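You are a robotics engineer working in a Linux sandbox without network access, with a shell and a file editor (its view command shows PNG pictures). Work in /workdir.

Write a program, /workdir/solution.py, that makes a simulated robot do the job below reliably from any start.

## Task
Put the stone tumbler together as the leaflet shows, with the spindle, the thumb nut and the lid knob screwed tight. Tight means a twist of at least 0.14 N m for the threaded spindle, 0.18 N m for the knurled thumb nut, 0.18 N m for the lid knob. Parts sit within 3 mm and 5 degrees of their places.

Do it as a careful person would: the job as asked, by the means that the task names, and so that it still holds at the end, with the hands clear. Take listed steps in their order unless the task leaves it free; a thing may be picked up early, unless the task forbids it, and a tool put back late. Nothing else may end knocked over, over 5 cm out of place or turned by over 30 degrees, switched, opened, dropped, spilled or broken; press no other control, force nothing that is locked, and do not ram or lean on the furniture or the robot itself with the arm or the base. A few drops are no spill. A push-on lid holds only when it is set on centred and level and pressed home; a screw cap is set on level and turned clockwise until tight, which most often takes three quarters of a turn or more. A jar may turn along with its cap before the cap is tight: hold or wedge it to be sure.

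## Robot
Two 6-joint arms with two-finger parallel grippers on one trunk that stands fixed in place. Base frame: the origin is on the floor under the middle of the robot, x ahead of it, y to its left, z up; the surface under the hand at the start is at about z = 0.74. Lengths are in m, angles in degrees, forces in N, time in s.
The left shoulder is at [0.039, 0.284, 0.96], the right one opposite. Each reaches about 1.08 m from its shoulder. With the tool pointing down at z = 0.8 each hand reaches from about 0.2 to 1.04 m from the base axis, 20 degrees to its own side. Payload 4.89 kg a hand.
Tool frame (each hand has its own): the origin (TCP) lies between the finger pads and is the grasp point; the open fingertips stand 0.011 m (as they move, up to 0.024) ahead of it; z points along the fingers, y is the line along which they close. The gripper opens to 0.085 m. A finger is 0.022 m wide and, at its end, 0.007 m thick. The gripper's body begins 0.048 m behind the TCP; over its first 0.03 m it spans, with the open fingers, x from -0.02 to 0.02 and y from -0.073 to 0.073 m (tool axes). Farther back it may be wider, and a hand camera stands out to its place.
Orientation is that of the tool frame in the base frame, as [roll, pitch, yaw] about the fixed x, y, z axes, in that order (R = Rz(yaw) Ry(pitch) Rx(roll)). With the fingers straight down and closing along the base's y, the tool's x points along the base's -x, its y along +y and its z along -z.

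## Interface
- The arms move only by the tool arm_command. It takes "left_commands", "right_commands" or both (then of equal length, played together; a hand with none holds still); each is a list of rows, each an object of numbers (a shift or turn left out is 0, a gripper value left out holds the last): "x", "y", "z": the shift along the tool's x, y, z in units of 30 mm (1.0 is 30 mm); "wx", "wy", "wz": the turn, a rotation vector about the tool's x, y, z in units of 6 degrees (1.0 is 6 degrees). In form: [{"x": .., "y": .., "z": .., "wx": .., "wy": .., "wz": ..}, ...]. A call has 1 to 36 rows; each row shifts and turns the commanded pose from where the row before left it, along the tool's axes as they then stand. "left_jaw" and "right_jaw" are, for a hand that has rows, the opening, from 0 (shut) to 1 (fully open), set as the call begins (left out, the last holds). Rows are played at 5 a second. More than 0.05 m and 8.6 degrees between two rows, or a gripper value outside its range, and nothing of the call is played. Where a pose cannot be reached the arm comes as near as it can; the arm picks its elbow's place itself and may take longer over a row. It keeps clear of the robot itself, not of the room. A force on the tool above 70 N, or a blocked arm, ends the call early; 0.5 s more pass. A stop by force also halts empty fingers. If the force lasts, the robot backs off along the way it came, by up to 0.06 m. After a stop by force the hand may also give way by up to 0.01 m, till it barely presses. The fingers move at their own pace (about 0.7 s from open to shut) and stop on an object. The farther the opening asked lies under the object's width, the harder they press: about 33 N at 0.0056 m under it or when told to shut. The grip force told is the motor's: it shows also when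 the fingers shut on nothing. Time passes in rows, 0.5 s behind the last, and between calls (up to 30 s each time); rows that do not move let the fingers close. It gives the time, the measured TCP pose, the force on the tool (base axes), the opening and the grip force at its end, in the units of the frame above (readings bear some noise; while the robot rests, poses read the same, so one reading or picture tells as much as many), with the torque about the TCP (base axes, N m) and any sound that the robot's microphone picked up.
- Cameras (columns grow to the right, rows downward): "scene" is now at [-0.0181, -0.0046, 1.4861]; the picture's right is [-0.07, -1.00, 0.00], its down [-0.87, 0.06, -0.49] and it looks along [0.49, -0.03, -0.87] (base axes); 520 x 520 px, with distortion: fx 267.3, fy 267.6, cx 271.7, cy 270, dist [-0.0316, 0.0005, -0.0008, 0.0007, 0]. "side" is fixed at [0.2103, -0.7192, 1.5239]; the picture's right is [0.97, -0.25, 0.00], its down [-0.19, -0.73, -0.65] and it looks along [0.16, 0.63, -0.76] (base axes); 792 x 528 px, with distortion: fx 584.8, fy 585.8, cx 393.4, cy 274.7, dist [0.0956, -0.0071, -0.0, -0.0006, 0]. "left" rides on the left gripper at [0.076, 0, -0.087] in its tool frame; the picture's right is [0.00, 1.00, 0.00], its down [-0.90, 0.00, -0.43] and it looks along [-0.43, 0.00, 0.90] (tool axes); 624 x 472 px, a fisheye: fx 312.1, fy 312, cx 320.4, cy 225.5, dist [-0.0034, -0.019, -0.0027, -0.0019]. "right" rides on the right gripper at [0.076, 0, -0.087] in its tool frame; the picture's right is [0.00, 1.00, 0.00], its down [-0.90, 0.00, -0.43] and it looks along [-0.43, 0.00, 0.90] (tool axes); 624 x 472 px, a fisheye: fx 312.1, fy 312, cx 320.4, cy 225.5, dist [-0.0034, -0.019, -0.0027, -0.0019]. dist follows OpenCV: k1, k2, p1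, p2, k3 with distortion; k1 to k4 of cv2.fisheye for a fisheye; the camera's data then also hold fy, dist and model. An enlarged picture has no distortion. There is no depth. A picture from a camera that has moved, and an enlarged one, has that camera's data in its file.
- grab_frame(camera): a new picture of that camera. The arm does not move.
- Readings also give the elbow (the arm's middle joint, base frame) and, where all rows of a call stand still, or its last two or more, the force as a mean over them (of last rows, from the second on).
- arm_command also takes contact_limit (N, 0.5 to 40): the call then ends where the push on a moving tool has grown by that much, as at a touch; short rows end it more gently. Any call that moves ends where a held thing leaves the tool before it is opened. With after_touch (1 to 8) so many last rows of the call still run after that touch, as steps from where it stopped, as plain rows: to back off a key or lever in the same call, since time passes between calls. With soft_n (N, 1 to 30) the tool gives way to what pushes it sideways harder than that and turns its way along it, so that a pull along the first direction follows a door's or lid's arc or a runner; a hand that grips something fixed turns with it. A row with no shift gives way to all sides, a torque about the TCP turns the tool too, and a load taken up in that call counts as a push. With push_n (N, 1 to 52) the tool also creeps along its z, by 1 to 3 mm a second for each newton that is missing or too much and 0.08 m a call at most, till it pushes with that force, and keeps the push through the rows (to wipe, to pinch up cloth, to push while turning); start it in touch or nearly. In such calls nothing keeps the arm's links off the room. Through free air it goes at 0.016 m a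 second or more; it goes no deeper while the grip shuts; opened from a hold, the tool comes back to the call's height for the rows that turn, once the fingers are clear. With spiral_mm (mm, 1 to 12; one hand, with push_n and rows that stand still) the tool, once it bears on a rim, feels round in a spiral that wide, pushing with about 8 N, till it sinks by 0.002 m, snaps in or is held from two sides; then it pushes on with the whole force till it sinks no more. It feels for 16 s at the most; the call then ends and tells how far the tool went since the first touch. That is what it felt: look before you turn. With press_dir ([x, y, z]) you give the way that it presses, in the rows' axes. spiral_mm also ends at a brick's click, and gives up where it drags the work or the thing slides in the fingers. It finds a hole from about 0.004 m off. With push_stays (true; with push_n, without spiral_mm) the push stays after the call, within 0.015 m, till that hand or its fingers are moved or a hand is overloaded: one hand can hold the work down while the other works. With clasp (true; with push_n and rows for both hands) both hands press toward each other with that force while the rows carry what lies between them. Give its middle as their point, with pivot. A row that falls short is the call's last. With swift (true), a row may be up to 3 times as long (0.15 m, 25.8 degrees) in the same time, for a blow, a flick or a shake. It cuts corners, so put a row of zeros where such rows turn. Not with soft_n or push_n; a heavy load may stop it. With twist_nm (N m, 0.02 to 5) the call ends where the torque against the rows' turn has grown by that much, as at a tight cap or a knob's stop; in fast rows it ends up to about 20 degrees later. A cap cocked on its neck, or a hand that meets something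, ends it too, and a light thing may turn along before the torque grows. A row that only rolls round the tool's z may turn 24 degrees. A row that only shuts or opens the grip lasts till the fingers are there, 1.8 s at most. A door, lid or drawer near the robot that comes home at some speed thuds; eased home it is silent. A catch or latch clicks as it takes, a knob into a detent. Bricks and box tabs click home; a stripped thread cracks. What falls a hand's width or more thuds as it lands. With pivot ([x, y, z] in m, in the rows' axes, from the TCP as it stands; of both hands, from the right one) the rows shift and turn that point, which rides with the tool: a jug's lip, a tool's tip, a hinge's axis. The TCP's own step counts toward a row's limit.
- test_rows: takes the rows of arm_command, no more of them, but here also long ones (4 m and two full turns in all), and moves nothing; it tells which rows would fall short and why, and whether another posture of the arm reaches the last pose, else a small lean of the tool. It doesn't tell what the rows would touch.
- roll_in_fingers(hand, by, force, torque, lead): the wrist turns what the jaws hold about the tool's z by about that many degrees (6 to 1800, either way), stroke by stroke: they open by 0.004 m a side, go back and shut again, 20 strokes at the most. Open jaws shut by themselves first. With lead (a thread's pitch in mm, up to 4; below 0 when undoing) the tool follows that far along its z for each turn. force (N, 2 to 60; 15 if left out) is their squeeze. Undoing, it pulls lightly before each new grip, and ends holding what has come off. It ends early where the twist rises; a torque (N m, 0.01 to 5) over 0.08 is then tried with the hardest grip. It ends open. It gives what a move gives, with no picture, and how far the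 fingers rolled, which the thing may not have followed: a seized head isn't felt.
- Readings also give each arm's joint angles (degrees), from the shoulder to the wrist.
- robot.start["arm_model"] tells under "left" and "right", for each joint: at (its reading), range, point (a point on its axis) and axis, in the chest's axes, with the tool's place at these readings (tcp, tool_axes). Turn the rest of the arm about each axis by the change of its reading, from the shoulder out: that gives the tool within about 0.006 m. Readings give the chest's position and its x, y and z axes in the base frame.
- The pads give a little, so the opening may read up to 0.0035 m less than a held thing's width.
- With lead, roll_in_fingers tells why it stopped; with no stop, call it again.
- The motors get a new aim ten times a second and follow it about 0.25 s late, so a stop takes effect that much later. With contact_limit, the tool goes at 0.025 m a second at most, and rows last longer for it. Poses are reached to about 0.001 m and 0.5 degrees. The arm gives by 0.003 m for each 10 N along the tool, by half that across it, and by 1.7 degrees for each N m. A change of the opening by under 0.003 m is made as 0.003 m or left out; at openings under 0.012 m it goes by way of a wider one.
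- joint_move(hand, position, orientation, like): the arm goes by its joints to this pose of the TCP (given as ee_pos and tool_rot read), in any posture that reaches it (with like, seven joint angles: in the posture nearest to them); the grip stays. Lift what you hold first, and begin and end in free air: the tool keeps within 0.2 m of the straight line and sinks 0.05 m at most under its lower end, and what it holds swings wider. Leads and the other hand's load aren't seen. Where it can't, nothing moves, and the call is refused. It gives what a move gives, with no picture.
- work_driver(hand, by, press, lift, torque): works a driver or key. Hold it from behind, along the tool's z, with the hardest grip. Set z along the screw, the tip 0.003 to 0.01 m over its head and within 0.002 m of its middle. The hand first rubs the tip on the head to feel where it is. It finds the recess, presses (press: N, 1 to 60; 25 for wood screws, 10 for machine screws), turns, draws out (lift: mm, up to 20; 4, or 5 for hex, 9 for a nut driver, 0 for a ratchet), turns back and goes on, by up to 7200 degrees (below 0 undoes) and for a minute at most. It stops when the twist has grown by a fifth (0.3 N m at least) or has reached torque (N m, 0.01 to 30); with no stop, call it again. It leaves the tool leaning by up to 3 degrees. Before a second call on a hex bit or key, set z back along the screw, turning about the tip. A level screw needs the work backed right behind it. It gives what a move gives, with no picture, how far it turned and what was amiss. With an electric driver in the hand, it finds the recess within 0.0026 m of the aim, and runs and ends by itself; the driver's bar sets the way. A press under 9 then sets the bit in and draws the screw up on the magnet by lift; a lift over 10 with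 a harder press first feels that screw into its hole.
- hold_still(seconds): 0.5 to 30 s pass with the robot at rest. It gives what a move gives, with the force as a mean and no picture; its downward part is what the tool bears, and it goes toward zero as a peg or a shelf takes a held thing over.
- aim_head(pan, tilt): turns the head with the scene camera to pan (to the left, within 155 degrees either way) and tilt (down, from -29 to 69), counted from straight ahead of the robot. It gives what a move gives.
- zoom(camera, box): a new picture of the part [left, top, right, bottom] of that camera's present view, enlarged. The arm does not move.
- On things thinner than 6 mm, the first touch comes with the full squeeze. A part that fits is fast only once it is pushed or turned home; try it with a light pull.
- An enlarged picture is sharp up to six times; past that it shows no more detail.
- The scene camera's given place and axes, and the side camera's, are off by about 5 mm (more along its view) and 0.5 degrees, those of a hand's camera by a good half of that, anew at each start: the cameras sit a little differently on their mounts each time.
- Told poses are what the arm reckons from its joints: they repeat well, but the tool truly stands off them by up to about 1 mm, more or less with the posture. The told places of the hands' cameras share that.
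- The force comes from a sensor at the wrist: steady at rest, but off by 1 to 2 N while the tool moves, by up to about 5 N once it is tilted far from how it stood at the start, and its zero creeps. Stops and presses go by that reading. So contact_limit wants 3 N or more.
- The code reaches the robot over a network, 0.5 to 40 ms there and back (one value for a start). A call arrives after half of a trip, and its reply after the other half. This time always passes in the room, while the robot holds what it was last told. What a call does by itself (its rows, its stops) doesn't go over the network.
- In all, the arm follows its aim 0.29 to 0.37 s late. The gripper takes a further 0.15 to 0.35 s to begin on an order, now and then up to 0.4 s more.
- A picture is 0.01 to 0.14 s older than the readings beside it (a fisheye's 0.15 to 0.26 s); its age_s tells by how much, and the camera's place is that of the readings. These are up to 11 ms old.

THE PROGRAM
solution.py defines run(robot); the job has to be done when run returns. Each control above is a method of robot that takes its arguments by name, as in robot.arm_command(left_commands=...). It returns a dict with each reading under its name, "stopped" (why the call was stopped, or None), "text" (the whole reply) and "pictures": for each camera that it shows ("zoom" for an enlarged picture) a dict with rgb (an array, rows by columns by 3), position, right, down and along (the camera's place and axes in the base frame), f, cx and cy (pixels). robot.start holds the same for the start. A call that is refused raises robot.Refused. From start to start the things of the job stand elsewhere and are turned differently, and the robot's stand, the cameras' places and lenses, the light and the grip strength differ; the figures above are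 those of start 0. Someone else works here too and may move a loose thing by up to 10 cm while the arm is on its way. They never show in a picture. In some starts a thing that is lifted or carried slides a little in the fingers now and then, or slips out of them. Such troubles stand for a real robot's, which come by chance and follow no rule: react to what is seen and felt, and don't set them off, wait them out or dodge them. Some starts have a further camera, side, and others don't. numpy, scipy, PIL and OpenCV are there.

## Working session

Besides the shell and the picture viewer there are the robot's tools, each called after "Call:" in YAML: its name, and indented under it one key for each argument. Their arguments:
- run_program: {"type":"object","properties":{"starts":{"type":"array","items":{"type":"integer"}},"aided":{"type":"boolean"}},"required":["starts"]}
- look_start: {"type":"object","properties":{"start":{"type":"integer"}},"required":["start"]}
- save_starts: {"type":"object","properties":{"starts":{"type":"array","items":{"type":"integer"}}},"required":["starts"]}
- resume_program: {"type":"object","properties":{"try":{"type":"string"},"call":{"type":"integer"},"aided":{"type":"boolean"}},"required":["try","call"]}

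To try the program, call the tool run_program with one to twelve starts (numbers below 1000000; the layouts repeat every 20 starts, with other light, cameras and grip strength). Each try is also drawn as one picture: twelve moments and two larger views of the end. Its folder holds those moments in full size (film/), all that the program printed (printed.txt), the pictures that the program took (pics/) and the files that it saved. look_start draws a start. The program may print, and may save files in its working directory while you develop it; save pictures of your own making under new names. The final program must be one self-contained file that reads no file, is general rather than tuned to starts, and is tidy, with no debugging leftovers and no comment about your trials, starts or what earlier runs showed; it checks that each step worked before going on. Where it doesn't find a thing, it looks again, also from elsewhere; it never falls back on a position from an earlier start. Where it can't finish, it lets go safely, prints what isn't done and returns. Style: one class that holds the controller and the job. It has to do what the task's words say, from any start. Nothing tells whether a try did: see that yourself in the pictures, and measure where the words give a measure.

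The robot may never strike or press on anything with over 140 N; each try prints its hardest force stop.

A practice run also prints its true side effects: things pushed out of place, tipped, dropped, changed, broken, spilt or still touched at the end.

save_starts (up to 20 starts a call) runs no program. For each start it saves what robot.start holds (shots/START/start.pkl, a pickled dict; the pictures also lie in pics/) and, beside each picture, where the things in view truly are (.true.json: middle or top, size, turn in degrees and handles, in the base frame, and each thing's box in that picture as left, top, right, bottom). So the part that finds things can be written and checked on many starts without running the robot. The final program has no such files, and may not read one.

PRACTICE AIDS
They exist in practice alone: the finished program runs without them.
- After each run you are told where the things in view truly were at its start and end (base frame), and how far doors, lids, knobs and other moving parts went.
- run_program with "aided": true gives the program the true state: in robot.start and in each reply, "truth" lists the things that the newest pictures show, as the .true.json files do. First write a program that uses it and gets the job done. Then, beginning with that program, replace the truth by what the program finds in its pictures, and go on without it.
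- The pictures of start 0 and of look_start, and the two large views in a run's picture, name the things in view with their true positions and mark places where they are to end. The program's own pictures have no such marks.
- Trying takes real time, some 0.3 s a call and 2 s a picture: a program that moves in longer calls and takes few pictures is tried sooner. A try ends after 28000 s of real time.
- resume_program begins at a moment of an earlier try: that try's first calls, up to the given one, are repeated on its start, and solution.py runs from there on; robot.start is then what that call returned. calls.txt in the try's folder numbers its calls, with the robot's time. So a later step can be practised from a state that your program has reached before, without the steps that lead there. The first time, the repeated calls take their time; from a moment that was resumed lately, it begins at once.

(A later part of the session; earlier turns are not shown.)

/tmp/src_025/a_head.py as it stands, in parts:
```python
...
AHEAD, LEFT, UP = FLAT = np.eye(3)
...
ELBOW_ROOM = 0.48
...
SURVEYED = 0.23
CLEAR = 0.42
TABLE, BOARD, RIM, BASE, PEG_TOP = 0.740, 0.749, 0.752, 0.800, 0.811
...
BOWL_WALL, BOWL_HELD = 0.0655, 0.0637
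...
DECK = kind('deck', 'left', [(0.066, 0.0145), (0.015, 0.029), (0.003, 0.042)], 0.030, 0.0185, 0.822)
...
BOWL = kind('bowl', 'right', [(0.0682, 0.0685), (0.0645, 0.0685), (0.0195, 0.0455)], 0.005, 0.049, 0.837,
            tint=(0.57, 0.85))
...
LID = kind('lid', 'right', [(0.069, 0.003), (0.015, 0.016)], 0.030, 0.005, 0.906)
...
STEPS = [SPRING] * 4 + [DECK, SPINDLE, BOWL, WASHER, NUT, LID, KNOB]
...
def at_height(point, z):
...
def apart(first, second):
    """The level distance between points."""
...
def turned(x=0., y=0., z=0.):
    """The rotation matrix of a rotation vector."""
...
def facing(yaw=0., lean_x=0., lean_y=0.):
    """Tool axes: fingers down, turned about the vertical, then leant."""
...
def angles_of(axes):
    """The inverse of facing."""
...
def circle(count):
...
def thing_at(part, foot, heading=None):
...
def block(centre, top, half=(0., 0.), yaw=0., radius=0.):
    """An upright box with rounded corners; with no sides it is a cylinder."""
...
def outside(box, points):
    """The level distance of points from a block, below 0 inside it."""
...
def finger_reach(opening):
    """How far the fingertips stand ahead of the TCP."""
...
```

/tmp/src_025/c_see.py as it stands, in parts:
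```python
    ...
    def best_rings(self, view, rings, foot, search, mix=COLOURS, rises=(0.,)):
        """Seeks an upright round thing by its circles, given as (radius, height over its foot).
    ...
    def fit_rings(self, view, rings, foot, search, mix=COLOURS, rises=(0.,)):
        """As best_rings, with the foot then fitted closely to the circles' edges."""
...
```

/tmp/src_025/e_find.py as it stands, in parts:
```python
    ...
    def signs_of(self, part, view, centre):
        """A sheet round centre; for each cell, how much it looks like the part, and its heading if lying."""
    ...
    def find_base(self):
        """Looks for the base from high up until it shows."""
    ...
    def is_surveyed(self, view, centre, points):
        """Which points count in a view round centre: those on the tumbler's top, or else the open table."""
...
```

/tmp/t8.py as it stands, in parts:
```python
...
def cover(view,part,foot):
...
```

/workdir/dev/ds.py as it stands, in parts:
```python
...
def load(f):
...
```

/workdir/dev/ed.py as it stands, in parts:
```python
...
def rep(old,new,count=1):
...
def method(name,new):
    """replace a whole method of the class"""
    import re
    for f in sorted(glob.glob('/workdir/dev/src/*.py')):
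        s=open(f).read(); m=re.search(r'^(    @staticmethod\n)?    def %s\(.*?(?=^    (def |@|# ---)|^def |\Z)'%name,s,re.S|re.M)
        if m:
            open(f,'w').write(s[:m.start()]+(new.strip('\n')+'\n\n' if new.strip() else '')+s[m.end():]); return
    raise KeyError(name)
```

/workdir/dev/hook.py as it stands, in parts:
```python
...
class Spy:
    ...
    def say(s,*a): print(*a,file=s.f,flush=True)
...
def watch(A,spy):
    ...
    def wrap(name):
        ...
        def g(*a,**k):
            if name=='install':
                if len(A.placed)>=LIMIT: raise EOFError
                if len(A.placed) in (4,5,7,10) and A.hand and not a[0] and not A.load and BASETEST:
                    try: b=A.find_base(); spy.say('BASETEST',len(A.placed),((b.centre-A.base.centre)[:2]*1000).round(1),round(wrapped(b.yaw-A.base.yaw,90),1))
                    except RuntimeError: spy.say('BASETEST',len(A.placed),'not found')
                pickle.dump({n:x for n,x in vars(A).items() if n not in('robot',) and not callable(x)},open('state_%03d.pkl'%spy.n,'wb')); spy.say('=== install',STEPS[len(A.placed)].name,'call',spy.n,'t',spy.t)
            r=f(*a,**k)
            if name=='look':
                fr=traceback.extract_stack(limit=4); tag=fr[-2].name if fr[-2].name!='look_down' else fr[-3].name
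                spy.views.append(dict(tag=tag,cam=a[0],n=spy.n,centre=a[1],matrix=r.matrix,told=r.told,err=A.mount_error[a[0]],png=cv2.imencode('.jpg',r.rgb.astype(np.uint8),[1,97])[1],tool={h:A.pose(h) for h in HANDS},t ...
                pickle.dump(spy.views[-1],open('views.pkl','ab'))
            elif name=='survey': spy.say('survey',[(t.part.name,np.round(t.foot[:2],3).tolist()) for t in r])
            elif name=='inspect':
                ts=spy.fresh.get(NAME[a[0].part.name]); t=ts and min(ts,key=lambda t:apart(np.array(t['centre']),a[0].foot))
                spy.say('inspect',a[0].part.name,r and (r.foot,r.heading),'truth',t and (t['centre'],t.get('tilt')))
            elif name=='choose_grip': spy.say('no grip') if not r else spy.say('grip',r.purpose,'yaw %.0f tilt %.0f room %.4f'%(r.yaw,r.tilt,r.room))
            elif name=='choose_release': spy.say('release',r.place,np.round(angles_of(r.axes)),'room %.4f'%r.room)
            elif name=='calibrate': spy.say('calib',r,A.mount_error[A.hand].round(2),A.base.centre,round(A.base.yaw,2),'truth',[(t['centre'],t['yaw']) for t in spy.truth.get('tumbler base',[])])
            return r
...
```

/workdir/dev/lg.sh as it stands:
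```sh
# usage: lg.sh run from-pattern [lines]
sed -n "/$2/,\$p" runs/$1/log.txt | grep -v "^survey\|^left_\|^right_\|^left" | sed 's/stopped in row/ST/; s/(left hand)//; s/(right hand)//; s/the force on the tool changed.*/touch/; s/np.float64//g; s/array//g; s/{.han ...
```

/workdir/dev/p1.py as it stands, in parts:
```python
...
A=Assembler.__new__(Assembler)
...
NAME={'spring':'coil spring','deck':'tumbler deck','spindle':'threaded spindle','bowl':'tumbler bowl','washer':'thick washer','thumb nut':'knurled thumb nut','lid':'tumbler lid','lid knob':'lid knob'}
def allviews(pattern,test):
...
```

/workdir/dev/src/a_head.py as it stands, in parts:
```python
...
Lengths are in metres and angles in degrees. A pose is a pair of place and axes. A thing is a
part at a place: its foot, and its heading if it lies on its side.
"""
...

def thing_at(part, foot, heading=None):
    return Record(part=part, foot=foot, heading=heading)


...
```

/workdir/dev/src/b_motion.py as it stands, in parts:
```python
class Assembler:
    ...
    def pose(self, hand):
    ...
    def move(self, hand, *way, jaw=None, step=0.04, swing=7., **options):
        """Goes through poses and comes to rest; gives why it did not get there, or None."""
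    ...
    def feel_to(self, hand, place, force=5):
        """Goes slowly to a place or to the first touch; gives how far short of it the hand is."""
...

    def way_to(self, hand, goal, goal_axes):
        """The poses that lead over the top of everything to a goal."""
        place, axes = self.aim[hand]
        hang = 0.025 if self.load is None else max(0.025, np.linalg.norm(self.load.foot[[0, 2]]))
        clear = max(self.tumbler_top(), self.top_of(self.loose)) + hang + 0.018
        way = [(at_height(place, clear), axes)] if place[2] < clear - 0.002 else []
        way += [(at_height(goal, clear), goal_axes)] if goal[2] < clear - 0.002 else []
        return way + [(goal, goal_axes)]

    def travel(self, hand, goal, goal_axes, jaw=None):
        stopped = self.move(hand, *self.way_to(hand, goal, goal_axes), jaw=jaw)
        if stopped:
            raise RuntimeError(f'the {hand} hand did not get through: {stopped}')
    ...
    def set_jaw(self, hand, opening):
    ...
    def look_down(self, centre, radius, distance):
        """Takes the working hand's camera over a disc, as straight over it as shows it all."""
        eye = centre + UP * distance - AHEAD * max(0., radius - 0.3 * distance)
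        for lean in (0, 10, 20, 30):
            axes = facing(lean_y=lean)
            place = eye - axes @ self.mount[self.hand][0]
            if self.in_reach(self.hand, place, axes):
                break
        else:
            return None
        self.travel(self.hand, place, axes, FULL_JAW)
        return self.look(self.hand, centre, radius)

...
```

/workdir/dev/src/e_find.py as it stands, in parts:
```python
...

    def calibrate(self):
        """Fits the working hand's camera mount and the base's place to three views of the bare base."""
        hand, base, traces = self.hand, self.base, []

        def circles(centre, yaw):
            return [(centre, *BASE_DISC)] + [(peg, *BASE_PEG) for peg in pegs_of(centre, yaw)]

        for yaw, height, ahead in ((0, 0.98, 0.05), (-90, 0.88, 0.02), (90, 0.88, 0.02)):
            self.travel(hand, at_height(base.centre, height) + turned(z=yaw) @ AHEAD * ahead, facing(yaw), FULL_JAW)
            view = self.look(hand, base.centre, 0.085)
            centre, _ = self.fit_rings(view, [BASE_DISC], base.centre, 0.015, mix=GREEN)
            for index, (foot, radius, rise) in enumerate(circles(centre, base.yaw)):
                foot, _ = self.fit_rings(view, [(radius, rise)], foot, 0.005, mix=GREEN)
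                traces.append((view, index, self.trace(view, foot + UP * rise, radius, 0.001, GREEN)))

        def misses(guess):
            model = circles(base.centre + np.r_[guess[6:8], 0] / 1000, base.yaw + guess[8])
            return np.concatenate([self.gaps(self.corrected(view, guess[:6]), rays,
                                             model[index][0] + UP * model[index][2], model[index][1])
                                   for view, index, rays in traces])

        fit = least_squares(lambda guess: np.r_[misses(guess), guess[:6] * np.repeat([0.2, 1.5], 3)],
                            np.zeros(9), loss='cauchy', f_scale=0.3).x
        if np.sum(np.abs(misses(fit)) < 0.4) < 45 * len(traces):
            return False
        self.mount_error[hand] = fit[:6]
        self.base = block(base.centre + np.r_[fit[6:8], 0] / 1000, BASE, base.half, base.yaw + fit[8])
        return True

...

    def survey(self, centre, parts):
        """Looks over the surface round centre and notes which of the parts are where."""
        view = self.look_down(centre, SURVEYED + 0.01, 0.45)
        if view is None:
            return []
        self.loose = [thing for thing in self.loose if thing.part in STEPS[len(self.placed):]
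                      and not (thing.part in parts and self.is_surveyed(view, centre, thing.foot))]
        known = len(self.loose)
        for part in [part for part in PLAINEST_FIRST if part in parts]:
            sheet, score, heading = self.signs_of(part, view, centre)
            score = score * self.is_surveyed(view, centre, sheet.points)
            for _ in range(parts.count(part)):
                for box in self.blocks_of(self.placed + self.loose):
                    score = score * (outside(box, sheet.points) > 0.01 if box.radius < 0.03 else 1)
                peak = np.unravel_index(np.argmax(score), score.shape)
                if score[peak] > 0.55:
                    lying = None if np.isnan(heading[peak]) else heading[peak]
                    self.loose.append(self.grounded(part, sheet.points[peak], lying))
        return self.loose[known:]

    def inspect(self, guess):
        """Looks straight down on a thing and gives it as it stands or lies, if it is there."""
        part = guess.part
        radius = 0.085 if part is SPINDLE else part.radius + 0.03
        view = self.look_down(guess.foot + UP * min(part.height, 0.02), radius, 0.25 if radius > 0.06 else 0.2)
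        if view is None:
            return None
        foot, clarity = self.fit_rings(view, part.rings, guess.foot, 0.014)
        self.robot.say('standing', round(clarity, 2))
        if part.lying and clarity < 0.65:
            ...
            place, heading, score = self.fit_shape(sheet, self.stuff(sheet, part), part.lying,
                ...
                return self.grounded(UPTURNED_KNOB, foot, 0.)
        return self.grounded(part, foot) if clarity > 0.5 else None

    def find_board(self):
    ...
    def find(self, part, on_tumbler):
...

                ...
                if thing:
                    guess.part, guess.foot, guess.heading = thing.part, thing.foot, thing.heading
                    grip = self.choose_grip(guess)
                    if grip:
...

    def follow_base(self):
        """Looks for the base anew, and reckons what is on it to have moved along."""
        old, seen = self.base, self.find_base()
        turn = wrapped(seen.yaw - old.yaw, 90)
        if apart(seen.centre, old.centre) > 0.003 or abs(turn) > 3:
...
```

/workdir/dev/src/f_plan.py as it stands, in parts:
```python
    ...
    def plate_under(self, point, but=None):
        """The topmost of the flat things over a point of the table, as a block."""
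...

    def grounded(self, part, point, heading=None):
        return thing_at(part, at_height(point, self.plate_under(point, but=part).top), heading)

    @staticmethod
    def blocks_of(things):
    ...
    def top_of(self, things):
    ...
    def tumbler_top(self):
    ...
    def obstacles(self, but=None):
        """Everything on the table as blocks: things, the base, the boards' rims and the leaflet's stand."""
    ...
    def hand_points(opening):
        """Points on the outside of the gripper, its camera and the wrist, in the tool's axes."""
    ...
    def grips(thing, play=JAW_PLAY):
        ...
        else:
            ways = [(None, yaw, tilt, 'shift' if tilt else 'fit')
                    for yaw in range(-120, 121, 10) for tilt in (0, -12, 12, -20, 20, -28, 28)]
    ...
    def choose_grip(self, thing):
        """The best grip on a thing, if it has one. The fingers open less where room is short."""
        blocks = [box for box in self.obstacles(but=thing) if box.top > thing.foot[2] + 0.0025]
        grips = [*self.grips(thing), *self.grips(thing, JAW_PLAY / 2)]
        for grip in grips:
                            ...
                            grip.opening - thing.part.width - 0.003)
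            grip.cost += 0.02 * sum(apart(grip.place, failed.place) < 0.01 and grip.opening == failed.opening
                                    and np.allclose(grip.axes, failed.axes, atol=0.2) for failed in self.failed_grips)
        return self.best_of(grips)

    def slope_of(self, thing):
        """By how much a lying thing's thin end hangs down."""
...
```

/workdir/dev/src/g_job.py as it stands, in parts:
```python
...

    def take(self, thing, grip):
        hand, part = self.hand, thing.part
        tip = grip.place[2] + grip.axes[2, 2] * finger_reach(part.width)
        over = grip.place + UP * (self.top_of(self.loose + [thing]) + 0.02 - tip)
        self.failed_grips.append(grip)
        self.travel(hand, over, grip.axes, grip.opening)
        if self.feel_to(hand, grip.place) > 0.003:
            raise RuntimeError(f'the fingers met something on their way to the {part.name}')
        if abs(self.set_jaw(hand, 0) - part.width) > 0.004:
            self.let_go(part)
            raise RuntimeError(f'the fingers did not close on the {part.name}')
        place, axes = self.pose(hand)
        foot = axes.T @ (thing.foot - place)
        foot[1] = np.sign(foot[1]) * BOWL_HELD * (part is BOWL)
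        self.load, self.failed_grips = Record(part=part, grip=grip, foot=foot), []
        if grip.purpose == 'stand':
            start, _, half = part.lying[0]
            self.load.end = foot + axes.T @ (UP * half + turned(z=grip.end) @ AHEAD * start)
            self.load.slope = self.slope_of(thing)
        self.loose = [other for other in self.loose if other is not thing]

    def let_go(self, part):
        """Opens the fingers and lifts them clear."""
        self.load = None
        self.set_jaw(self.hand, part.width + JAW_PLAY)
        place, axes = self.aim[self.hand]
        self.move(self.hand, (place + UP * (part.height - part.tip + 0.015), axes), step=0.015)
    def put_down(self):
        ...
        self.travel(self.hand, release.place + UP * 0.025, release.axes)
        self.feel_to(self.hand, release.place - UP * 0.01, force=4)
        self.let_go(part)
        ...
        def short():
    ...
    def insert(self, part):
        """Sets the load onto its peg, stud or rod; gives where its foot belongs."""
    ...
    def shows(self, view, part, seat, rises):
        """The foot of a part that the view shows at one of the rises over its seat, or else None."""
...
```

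View /workdir/my/v.png

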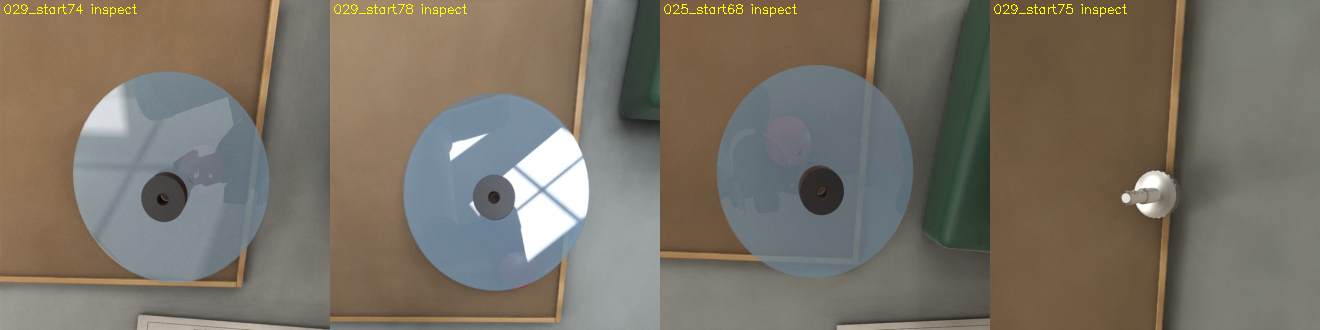

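```bash
cd /workdir; cp -r dev/src /tmp/src_029; python - <<'E'
import sys; sys.path.insert(0,'dev')
from ed import *
rep("""part at a place: its foot, and its heading if it lies on its side.""","""part at a place: its foot, its heading if it lies on its side, and whether it stands crooked.""")
rep("""def thing_at(part, foot, heading=None):
    return Record(part=part, foot=foot, heading=heading)
""","""def thing_at(part, foot, heading=None, crooked=False):
    return Record(part=part, foot=foot, heading=heading, crooked=crooked)
""")
method('way_to','''
    def way_to(self, hand, goal, goal_axes):
        """The poses that lead to a goal over the top of everything, or with a load just over what is in the way."""
        place, axes = self.aim[hand]
        if self.load and hand == self.hand:
            level = self.carry_level(goal, goal_axes)
        else:
            level = max(self.tumbler_top(), self.top_of(self.loose)) + 0.043
        way = [(at_height(place, level), axes)] if place[2] < level - 0.002 else []
        way += [(at_height(goal, level), goal_axes)] if goal[2] < level - 0.002 else []
        return way + [(goal, goal_axes)]
''')
rep("""    @staticmethod
    def grips(""","""    def carry_level(self, goal, goal_axes):
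        \"\"\"The lowest level at which the hand takes its load to a pose with room to spare.\"\"\"
        place, axes = self.aim[self.hand]
        body = np.r_[self.hand_points(self.load.part.width), self.load.foot + self.load.outline]
        path = np.linspace(at_height(place, 0.), at_height(goal, 0.), 20)
        turns = np.linspace(angles_of(axes), angles_of(goal_axes), 20)
        points = np.concatenate([spot + body @ facing(*turn).T for spot, turn in zip(path, turns)])
        return 0.018 + max(box.top - points[outside(box, points) < 0.025, 2].min(initial=1.)
                           for box in self.obstacles() + [block(place, RIM, radius=2.)])

    @staticmethod
    def grips(""")
rep("""'shift' if tilt else 'fit')""","""'shift' if tilt or thing.crooked else 'fit')""")
rep("""            grip.cost += 0.02 * sum(apart(grip.place, failed.place) < 0.01 and grip.opening == failed.opening
                                    and np.allclose(grip.axes, failed.axes, atol=0.2) for failed in self.failed_grips)
""","""            grip.cost += sum(0.02 * np.exp(-np.sum((grip.axes - failed.axes) ** 2))
                             for failed in self.failed_grips if apart(grip.place, failed.place) < 0.02)
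""")
rep('''"""The best grip on a thing, if it has one. The fingers open less where room is short."""''','''"""The best grip on a thing, unlike those that have just failed. Where room is short the fingers open less."""''')
method('take','''
    def take(self, thing, grip):
        """Grips a thing. If the fingers meet something on the way, the grip will only do for a shift."""
        hand, part = self.hand, thing.part
        tip = grip.place[2] + grip.axes[2, 2] * finger_reach(part.width)
        over = grip.place + UP * (self.top_of(self.loose + [thing]) + 0.02 - tip)
        self.failed_grips.append(grip)
        self.travel(hand, over, grip.axes, grip.opening)
        if self.feel_to(hand, grip.place) > 0.003:
            self.move(hand, (self.aim[hand][0] + UP * 0.002, grip.axes))
            grip.purpose = 'shift' if grip.purpose == 'fit' else grip.purpose
        if abs(self.set_jaw(hand, 0) - part.width) > 0.004:
            self.let_go(part)
            raise RuntimeError(f'the fingers did not close on the {part.name}')
        place, axes = self.pose(hand)
        foot = axes.T @ (thing.foot - place)
        foot[1] = np.sign(foot[1]) * BOWL_HELD * (part is BOWL)
        far_end = 0 * AHEAD if thing.heading is None else turned(z=thing.heading) @ AHEAD * part.lying[-1][1]
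        outline = np.r_[circle(12) * part.radius, np.linspace(0, far_end, 4)] @ axes
        self.load, self.failed_grips = Record(part=part, grip=grip, foot=foot, outline=outline), []
        if grip.purpose == 'stand':
            start, _, half = part.lying[0]
            self.load.end = foot + axes.T @ (UP * half + turned(z=grip.end) @ AHEAD * start)
            self.load.slope = self.slope_of(thing)
        self.loose = [other for other in self.loose if other is not thing]
''')
rep("release.place - UP * 0.01, force=4","release.place - UP * 0.02, force=4")
rep("""        return self.grounded(part, foot) if clarity > 0.5 else None
""","""        if clarity > 0.5:
            return self.grounded(part, foot)
        foot, clarity = self.fit_rings(view, [part.crown], guess.foot, 0.02, rises=np.arange(0, 0.021, 0.002))
        self.robot.say('crooked', foot, round(clarity, 2))
        return thing_at(part, foot, crooked=True) if clarity > 0.7 else None
""")
rep("""                    guess.part, guess.foot, guess.heading = thing.part, thing.foot, thing.heading
""","""                    vars(guess).update(vars(thing))
""")
method('survey','''
    def survey(self, centre, parts):
        """Looks over the surface round centre; notes and gives the things of these parts that it shows.

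        Where it shows none of a part, those seen earlier are still kept clear of, as they may be covered.
        """
        view = self.look_down(centre, SURVEYED + 0.01, 0.45)
        if view is None:
            return []
        earlier, found = [thing for thing in self.loose if thing.part in STEPS[len(self.placed):]], []
        kept = [thing for thing in earlier if not (thing.part in parts and self.is_surveyed(view, centre, thing.foot))]
        self.loose = kept
        for part in sorted((part for part in PLAINEST_FIRST if part in parts), key=lambda part: part.side != self.hand):
            sheet, score, heading = self.signs_of(part, view, centre)
            score = score * self.is_surveyed(view, centre, sheet.points)
            for _ in range(parts.count(part)):
                for box in self.blocks_of(self.placed + self.loose):
                    score = score * (outside(box, sheet.points) > 0.01 if box.radius < 0.03 else 1)
                peak = np.unravel_index(np.argmax(score), score.shape)
                if score[peak] > 0.55:
                    found.append(self.grounded(part, sheet.points[peak], None if np.isnan(heading[peak]) else heading[peak]))
                    self.loose = kept + found
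        self.loose += ...
        return found
''')
E
grep -n "self.loose" dev/src/*.py | cut -c1-150 | head -30
```

```text
dev/src/b_motion.py:21:        self.loose = []
dev/src/b_motion.py:91:            level = max(self.tumbler_top(), self.top_of(self.loose)) + 0.043
dev/src/e_find.py:96:        earlier, found = [thing for thing in self.loose if thing.part in STEPS[len(self.placed):]], []
dev/src/e_find.py:98:        self.loose = kept
dev/src/e_find.py:103:                for box in self.blocks_of(self.placed + self.loose):
dev/src/e_find.py:108:                    self.loose = kept + found
dev/src/e_find.py:109:        self.loose += ...
dev/src/f_plan.py:7:                   for thing in self.placed + self.loose if thing.part in (DECK, LID) and thing.part is not but]
dev/src/f_plan.py:35:        blocks = self.blocks_of([thing for thing in self.placed + self.loose if thing is not but])
dev/src/g_job.py:7:        over = grip.place + UP * (self.top_of(self.loose + [thing]) + 0.02 - tip)
dev/src/g_job.py:26:        self.loose = [other for other in self.loose if other is not thing]
dev/src/g_job.py:89:        top = max(self.tumbler_top(), self.top_of(self.loose))
```

```bash
cd /workdir; python - <<'E'
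import sys; sys.path.insert(0,'dev')
from ed import *
method('survey','''
    def survey(self, centre, parts):
        """Looks over the surface round centre; notes and gives the things of these parts that it shows.

        A part that no longer shows may be covered, so its last place still counts as taken.
        """
        view = self.look_down(centre, SURVEYED + 0.01, 0.45)
        if view is None:
            return []

        def is_sought(thing):
            return thing.part in parts and self.is_surveyed(view, centre, thing.foot)

        earlier = [thing for thing in self.loose if thing.part in STEPS[len(self.placed):]]
        self.loose, found = [thing for thing in earlier if not is_sought(thing)], []
        for part in sorted(filter(parts.count, PLAINEST_FIRST), key=lambda part: part.side != self.hand):
            sheet, score, heading = self.signs_of(part, view, centre)
            score = score * self.is_surveyed(view, centre, sheet.points)
            for _ in range(parts.count(part)):
                for box in self.blocks_of(self.placed + self.loose):
                    score = score * (outside(box, sheet.points) > 0.01 if box.radius < 0.03 else 1)
                peak = np.unravel_index(np.argmax(score), score.shape)
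                if score[peak] > 0.55:
                    lying = None if np.isnan(heading[peak]) else heading[peak]
                    found.append(self.grounded(part, sheet.points[peak], lying))
                    self.loose.append(found[-1])
        self.loose += [thing for thing in earlier
                       if is_sought(thing) and all(thing.part is not other.part for other in found)]
        return found
''')
rep("""    def calibrate(self):""","""    def find_covered_base(self, cover):
        \"\"\"Finds the base by a wide part that stands on it and hides it.\"\"\"
        view = self.look_down(cover.foot, 0.19, 0.35)
        if view:
            foot, clarity = self.best_rings(view, cover.part.rings[:2], cover.foot, 0.11)
            self.robot.say('covered', round(clarity, 2))
            if clarity > CLEAR:
                return block(at_height(foot, BASE), BASE, self.base.half, self.base.yaw)
        raise RuntimeError(f'the {cover.part.name} was not found on the base')

    def calibrate(self):""")
rep("""        old, seen = self.base, self.find_base()
""","""        covers = [thing for thing in self.placed if thing.part in (DECK, BOWL, LID)]
        old, seen = self.base, self.find_covered_base(covers[-1]) if covers else self.find_base()
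""")
rep("""        eye = centre + UP * distance - AHEAD * max(0., radius - 0.3 * distance)
""","""        eye = centre + UP * distance - AHEAD * max(0., radius - 0.3 * distance)
        if self.base:
            eye[1] = np.clip(eye[1], *self.base.centre[1] + 0.99 * np.array([-ELBOW_ROOM, ELBOW_ROOM]))
""")
rep("in (4,5,7,10) and","in (5,7,10) and")
rep("try: b=A.find_base();","try: b=A.find_covered_base([t for t in A.placed if t.part in (DECK,BOWL,LID)][-1]);")
E
python - <<'E'
exec(open('/workdir/dev/p1.py').read())
# crown fallback on all inspect views whose usual fit fails
import collections
out=[]
for v in allviews('029* 025_start6[08]',lambda v:v.tag=='inspect'):
    part=STEPS[v.done]; foot=at_height(v.centre,v.centre[2]-min(part.height,0.02))
    f,c=A.fit_rings(v,part.rings,foot,0.014)
    if c>0.56: continue
    f2,c2=A.fit_rings(v,[part.crown],foot,0.02,rises=np.arange(0,0.021,0.002))
    ts=v.truth.get(NAME[part.name]); t=ts and min(ts,key=lambda t:apart(np.array(t['centre']),f2))
    key=(v.run,part.name,t and t['tilt'],t and round(apart(np.array(t['centre']),f2),2))
    if c2>0.5: out.append((key,round(c,2),round(c2,2),round((f2[2]-foot[2])*1000),t and round(t['centre'][2],3)))
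seen=collections.Counter()
for o in out:
    seen[o[0]]+=1
    if seen[o[0]]<3: print(str(o).replace('np.float64',''))
E
```

```text
(('025_start60', 'spring', 0, (0.0)), np.float32(0.54), np.float32(0.53), -9, 0.756)
(('025_start68', 'lid', 12, (0.0)), np.float32(0.47), np.float32(0.94), 11, 0.773)
(('025_start68', 'lid', 12, (0.0)), np.float32(0.45), np.float32(0.93), 10, 0.773)
(('029_start74', 'lid', 14, (0.0)), np.float32(0.47), np.float32(0.91), 24, 0.773)
(('029_start74', 'lid', 14, (0.0)), np.float32(0.46), np.float32(0.92), 22, 0.773)
(('029_start75', 'spindle', 11, (0.0)), np.float32(0.39), np.float32(0.75), 1, 0.791)
(('029_start75', 'spindle', 11, (0.0)), np.float32(0.32), np.float32(0.76), 0, 0.791)
(('029_start75', 'spindle', 11, (0.66)), np.float32(0.49), np.float32(0.97), 25, 0.791)
(('029_start75', 'spindle', 11, (0.67)), np.float32(0.45), np.float32(0.97), 25, 0.791)
(('029_start75', 'spindle', 11, (0.66)), np.float32(0.5), np.float32(0.96), 25, 0.791)
(('029_start75', 'spindle', 11, (0.67)), np.float32(0.47), np.float32(0.97), 25, 0.791)
(('029_start77', 'spindle', 114, (0.03)), np.float32(0.33), np.float32(0.52), 16, 0.752)
(('029_start77', 'spindle', 99, (0.03)), np.float32(0.4), np.float32(0.54), -5, 0.758)
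(('029_start78', 'spring', 90, (0.01)), np.float32(0.31), np.float32(0.57), 11, 0.758)
(('029_start78', 'lid', 11, (0.0)), np.float32(0.54), np.float32(0.9), 12, 0.769)
(('029_start78', 'lid', 11, (0.0)), np.float32(0.54), np.float32(0.9), 12, 0.769)
(('029_start80', 'spindle', 99, (0.74)), np.float32(0.4), np.float32(0.95), 24, 0.009)
(('029_start80', 'spindle', 99, (0.74)), np.float32(0.41), np.float32(0.94), 24, 0.009)
(('029_start81', 'spring', 90, (0.01)), np.float32(0.3), np.float32(0.57), 12, 0.749)
(('029_start81', 'spring', 90, (0.01)), np.float32(0.3), np.float32(0.58), -8, 0.749)
(('029_start82', 'spring', 90, (0.0)), np.float32(0.29), np.float32(0.54), 18, 0.749)
(('029_start82', 'spring', 90, (0.0)), np.float32(0.3), np.float32(0.57), 13, 0.749)
(('029_start82', 'spring', 90, (0.01)), np.float32(0.28), np.float32(0.54), 8, 0.758)
(('029_start82', 'spring', 90, (0.01)), np.float32(0.27), np.float32(0.54), 7, 0.758)
(('029_start82', 'spindle', 99, (0.84)), np.float32(0.52), np.float32(0.97), 26, 0.749)
(('029_start82', 'spindle', 99, (0.84)), np.float32(0.52), np.float32(0.98), 25, 0.749)
```

```bash
cd /workdir; python - <<'E'
import sys; sys.path.insert(0,'dev')
from ed import *
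rep("""    def grounded(self, part, point, heading=None):
        return thing_at(part, at_height(point, self.plate_under(point, but=part).top), heading)
""","""    def grounded(self, part, point, heading=None, crooked=False):
        return thing_at(part, at_height(point, self.plate_under(point, but=part).top), heading, crooked)
""")
rep("return thing_at(part, foot, crooked=True) if","return self.grounded(part, foot, crooked=True) if")
rep("""        blocks = [box for box in self.obstacles(but=thing) if box.top > thing.foot[2] + 0.0025]
""","""        underneath = thing.foot[2] + (0.022 if thing.crooked else 0.0025)
        blocks = [box for box in self.obstacles(but=thing) if box.top > underneath]
""")
E
python - <<'E'
import glob,re,collections
d=collections.defaultdict(list)
for f in glob.glob('/workdir/runs/02[2-9]*/log.txt'):
    c=None
    for l in open(f):
        if l.startswith('standing'): c=float(l.split()[1])
        m=re.match(r'inspect (.*?) \(array.*None\) truth \(\[.*\], (\d+)\)',l)
        if m and c is not None and (int(m[2])<4 or int(m[2])>176): d[m[1]].append(c)
for k,v in d.items(): print(k,len(v),sorted(v)[:8])
E
```

```text
spring 137 [0.83, 0.85, 0.86, 0.86, 0.86, 0.87, 0.87, 0.87]
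spindle 16 [0.59, 0.62, 0.63, 0.63, 0.68, 0.7, 0.71, 0.72]
bowl 25 [0.91, 0.93, 0.93, 0.93, 0.93, 0.94, 0.94, 0.94]
washer 28 [0.97, 0.97, 0.97, 0.97, 0.98, 0.98, 0.98, 0.98]
deck 27 [0.56, 0.57, 0.59, 0.6, 0.6, 0.61, 0.61, 0.61]
thumb nut 20 [0.77, 0.78, 0.78, 0.78, 0.78, 0.78, 0.78, 0.79]
lid 18 [0.88, 0.92, 0.92, 0.92, 0.93, 0.93, 0.93, 0.94]
lid knob 16 [0.93, 0.93, 0.93, 0.94, 0.94, 0.94, 0.94, 0.94]
```

```bash
cd /workdir; python - <<'E'
import glob,re,collections
d=collections.defaultdict(list); s=collections.defaultdict(list); neg=collections.defaultdict(list)
for f in glob.glob('/workdir/runs/02[2-9]*/log.txt'):
    L=open(f).read().split('\n')
    for i,l in enumerate(L):
        m=re.match(r'shows (.*?) \[.*\] (\S+) (\S+)',l)
        if m:
            nxt=L[i+1]
            (d if nxt.startswith('===') or nxt.startswith('TROUBLE') else neg)[m[1]].append((float(m[2]),float(m[3])))
        m=re.match(r'sight (.*?) \[.*\] (\S+)',l)
        if m: s[m[1]+('2' if L[i-1].startswith('sight') else '')].append(float(m[2]))
for k,v in d.items(): print('check',k,len(v),sorted(c for c,t in v)[:5],sorted(t for c,t in v)[:5])
for k,v in neg.items(): print('lookback',k,len(v),sorted(v)[-4:])
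for k,v in s.items(): print('sight',k,len(v),sorted(v)[:6])
E
```

```text
check spring 158 [0.9, 0.92, 0.92, 0.92, 0.93] [0.8, 0.82, 0.83, 0.83, 0.83]
check deck 26 [0.63, 0.64, 0.64, 0.65, 0.67] [0.78, 0.82, 0.83, 0.89, 0.9]
check spindle 35 [0.56, 0.6, 0.61, 0.61, 0.62] [0.88, 0.88, 0.89, 0.9, 0.91]
check bowl 26 [0.93, 0.94, 0.95, 0.95, 0.95] [0.5, 0.51, 0.57, 0.57, 0.57]
check washer 33 [0.69, 0.76, 0.77, 0.79, 0.79] [0.4, 0.47, 0.57, 0.61, 0.62]
check thumb nut 33 [0.57, 0.57, 0.58, 0.58, 0.59] [0.37, 0.5, 0.6, 0.61, 0.66]
check lid 23 [0.88, 0.89, 0.9, 0.9, 0.91] [0.38, 0.48, 0.53, 0.56, 0.62]
lookback spring 62 [(0.95, 0.97), (0.96, 0.94), (0.96, 0.94), (0.96, 0.97)]
lookback thumb nut 21 [(0.88, 0.01), (0.89, 0.02), (0.92, 0.01), (0.93, 0.02)]
lookback lid 39 [(0.93, 0.71), (0.93, 0.74), (0.94, 0.75), (0.95, 0.9)]
lookback lid knob 58 [(0.96, 0.81), (0.96, 0.83), (0.96, 0.85), (0.97, 0.77)]
lookback spindle 17 [(0.14, 0.97), (0.15, 0.94), (0.16, 0.99), (0.22, 0.92)]
lookback bowl 19 [(0.96, 0.59), (0.96, 0.6), (0.96, 0.64), (0.96, 0.66)]
lookback washer 15 [(0.3, 0.15), (0.31, 0.11), (0.31, 0.13), (0.32, 0.14)]
lookback deck 23 [(0.86, 0.9), (0.87, 0.98), (0.89, 0.89), (0.9, 0.83)]
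sight spring 176 [0.08, 0.68, 0.69, 0.69, 0.7, 0.7]
sight deck 38 [0.54, 0.58, 0.59, 0.6, 0.62, 0.63]
sight spindle 35 [0.42, 0.45, 0.45, 0.46, 0.47, 0.47]
sight spindle2 35 [0.84, 0.85, 0.86, 0.86, 0.87, 0.87]
sight bowl 35 [0.69, 0.72, 0.78, 0.81, 0.83, 0.84]
sight bowl2 35 [0.47, 0.48, 0.51, 0.54, 0.54, 0.54]
sight washer 33 [0.97, 0.97, 0.97, 0.97, 0.97, 0.97]
sight washer2 33 [0.54, 0.61, 0.62, 0.64, 0.64, 0.64]
sight thumb nut 33 [0.96, 0.96, 0.97, 0.97, 0.97, 0.97]
sight thumb nut2 33 [0.64, 0.64, 0.66, 0.66, 0.66, 0.66]
sight lid 30 [0.49, 0.58, 0.59, 0.59, 0.59, 0.6]
sight lid2 30 [0.61, 0.62, 0.64, 0.65, 0.65, 0.65]
sight lid knob 43 [0.92, 0.94, 0.95, 0.95, 0.95, 0.96]
sight lid knob2 43 [0.56, 0.56, 0.57, 0.58, 0.59, 0.61]
```

```bash
cd /workdir; python - <<'E'
import sys; sys.path.insert(0,'dev')
from ed import *
method('check','''
    def check(self, part, seat):
        """Looks from above, and if need be at a slant, whether a part is in its place; gives it as it stands."""
        for radius in (part.radius + 0.012, 0.11):
            view = self.look_down(seat + UP * part.rings[0][1], radius, 0.14 + 1.5 * part.radius)
            foot = self.shows(view, part, seat, (-0.002, 0., 0.002))
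            if foot is not None:
                return thing_at(part, at_height(foot, part.seat))
        raise RuntimeError(f'the {part.name} is not in its place')
''')
E
grep -h "INJECT lid row" runs/029_start7[48]/log.txt runs/025_start68/log.txt | tr '\n' ';'; INJECT="{'lid':(1,0.42,0.58),'spindle':(1,0.15,0.75),'spring':(0.2,0.15,0.75),'bowl':(0.4,0.2,0.7),'deck':(0.4,0.2,0.7)}" sh dev/build.sh
```

```text
INJECT lid row 11 of 22;INJECT lid row 11 of 21;INJECT lid row 11 of 22;1205 solution.py
```

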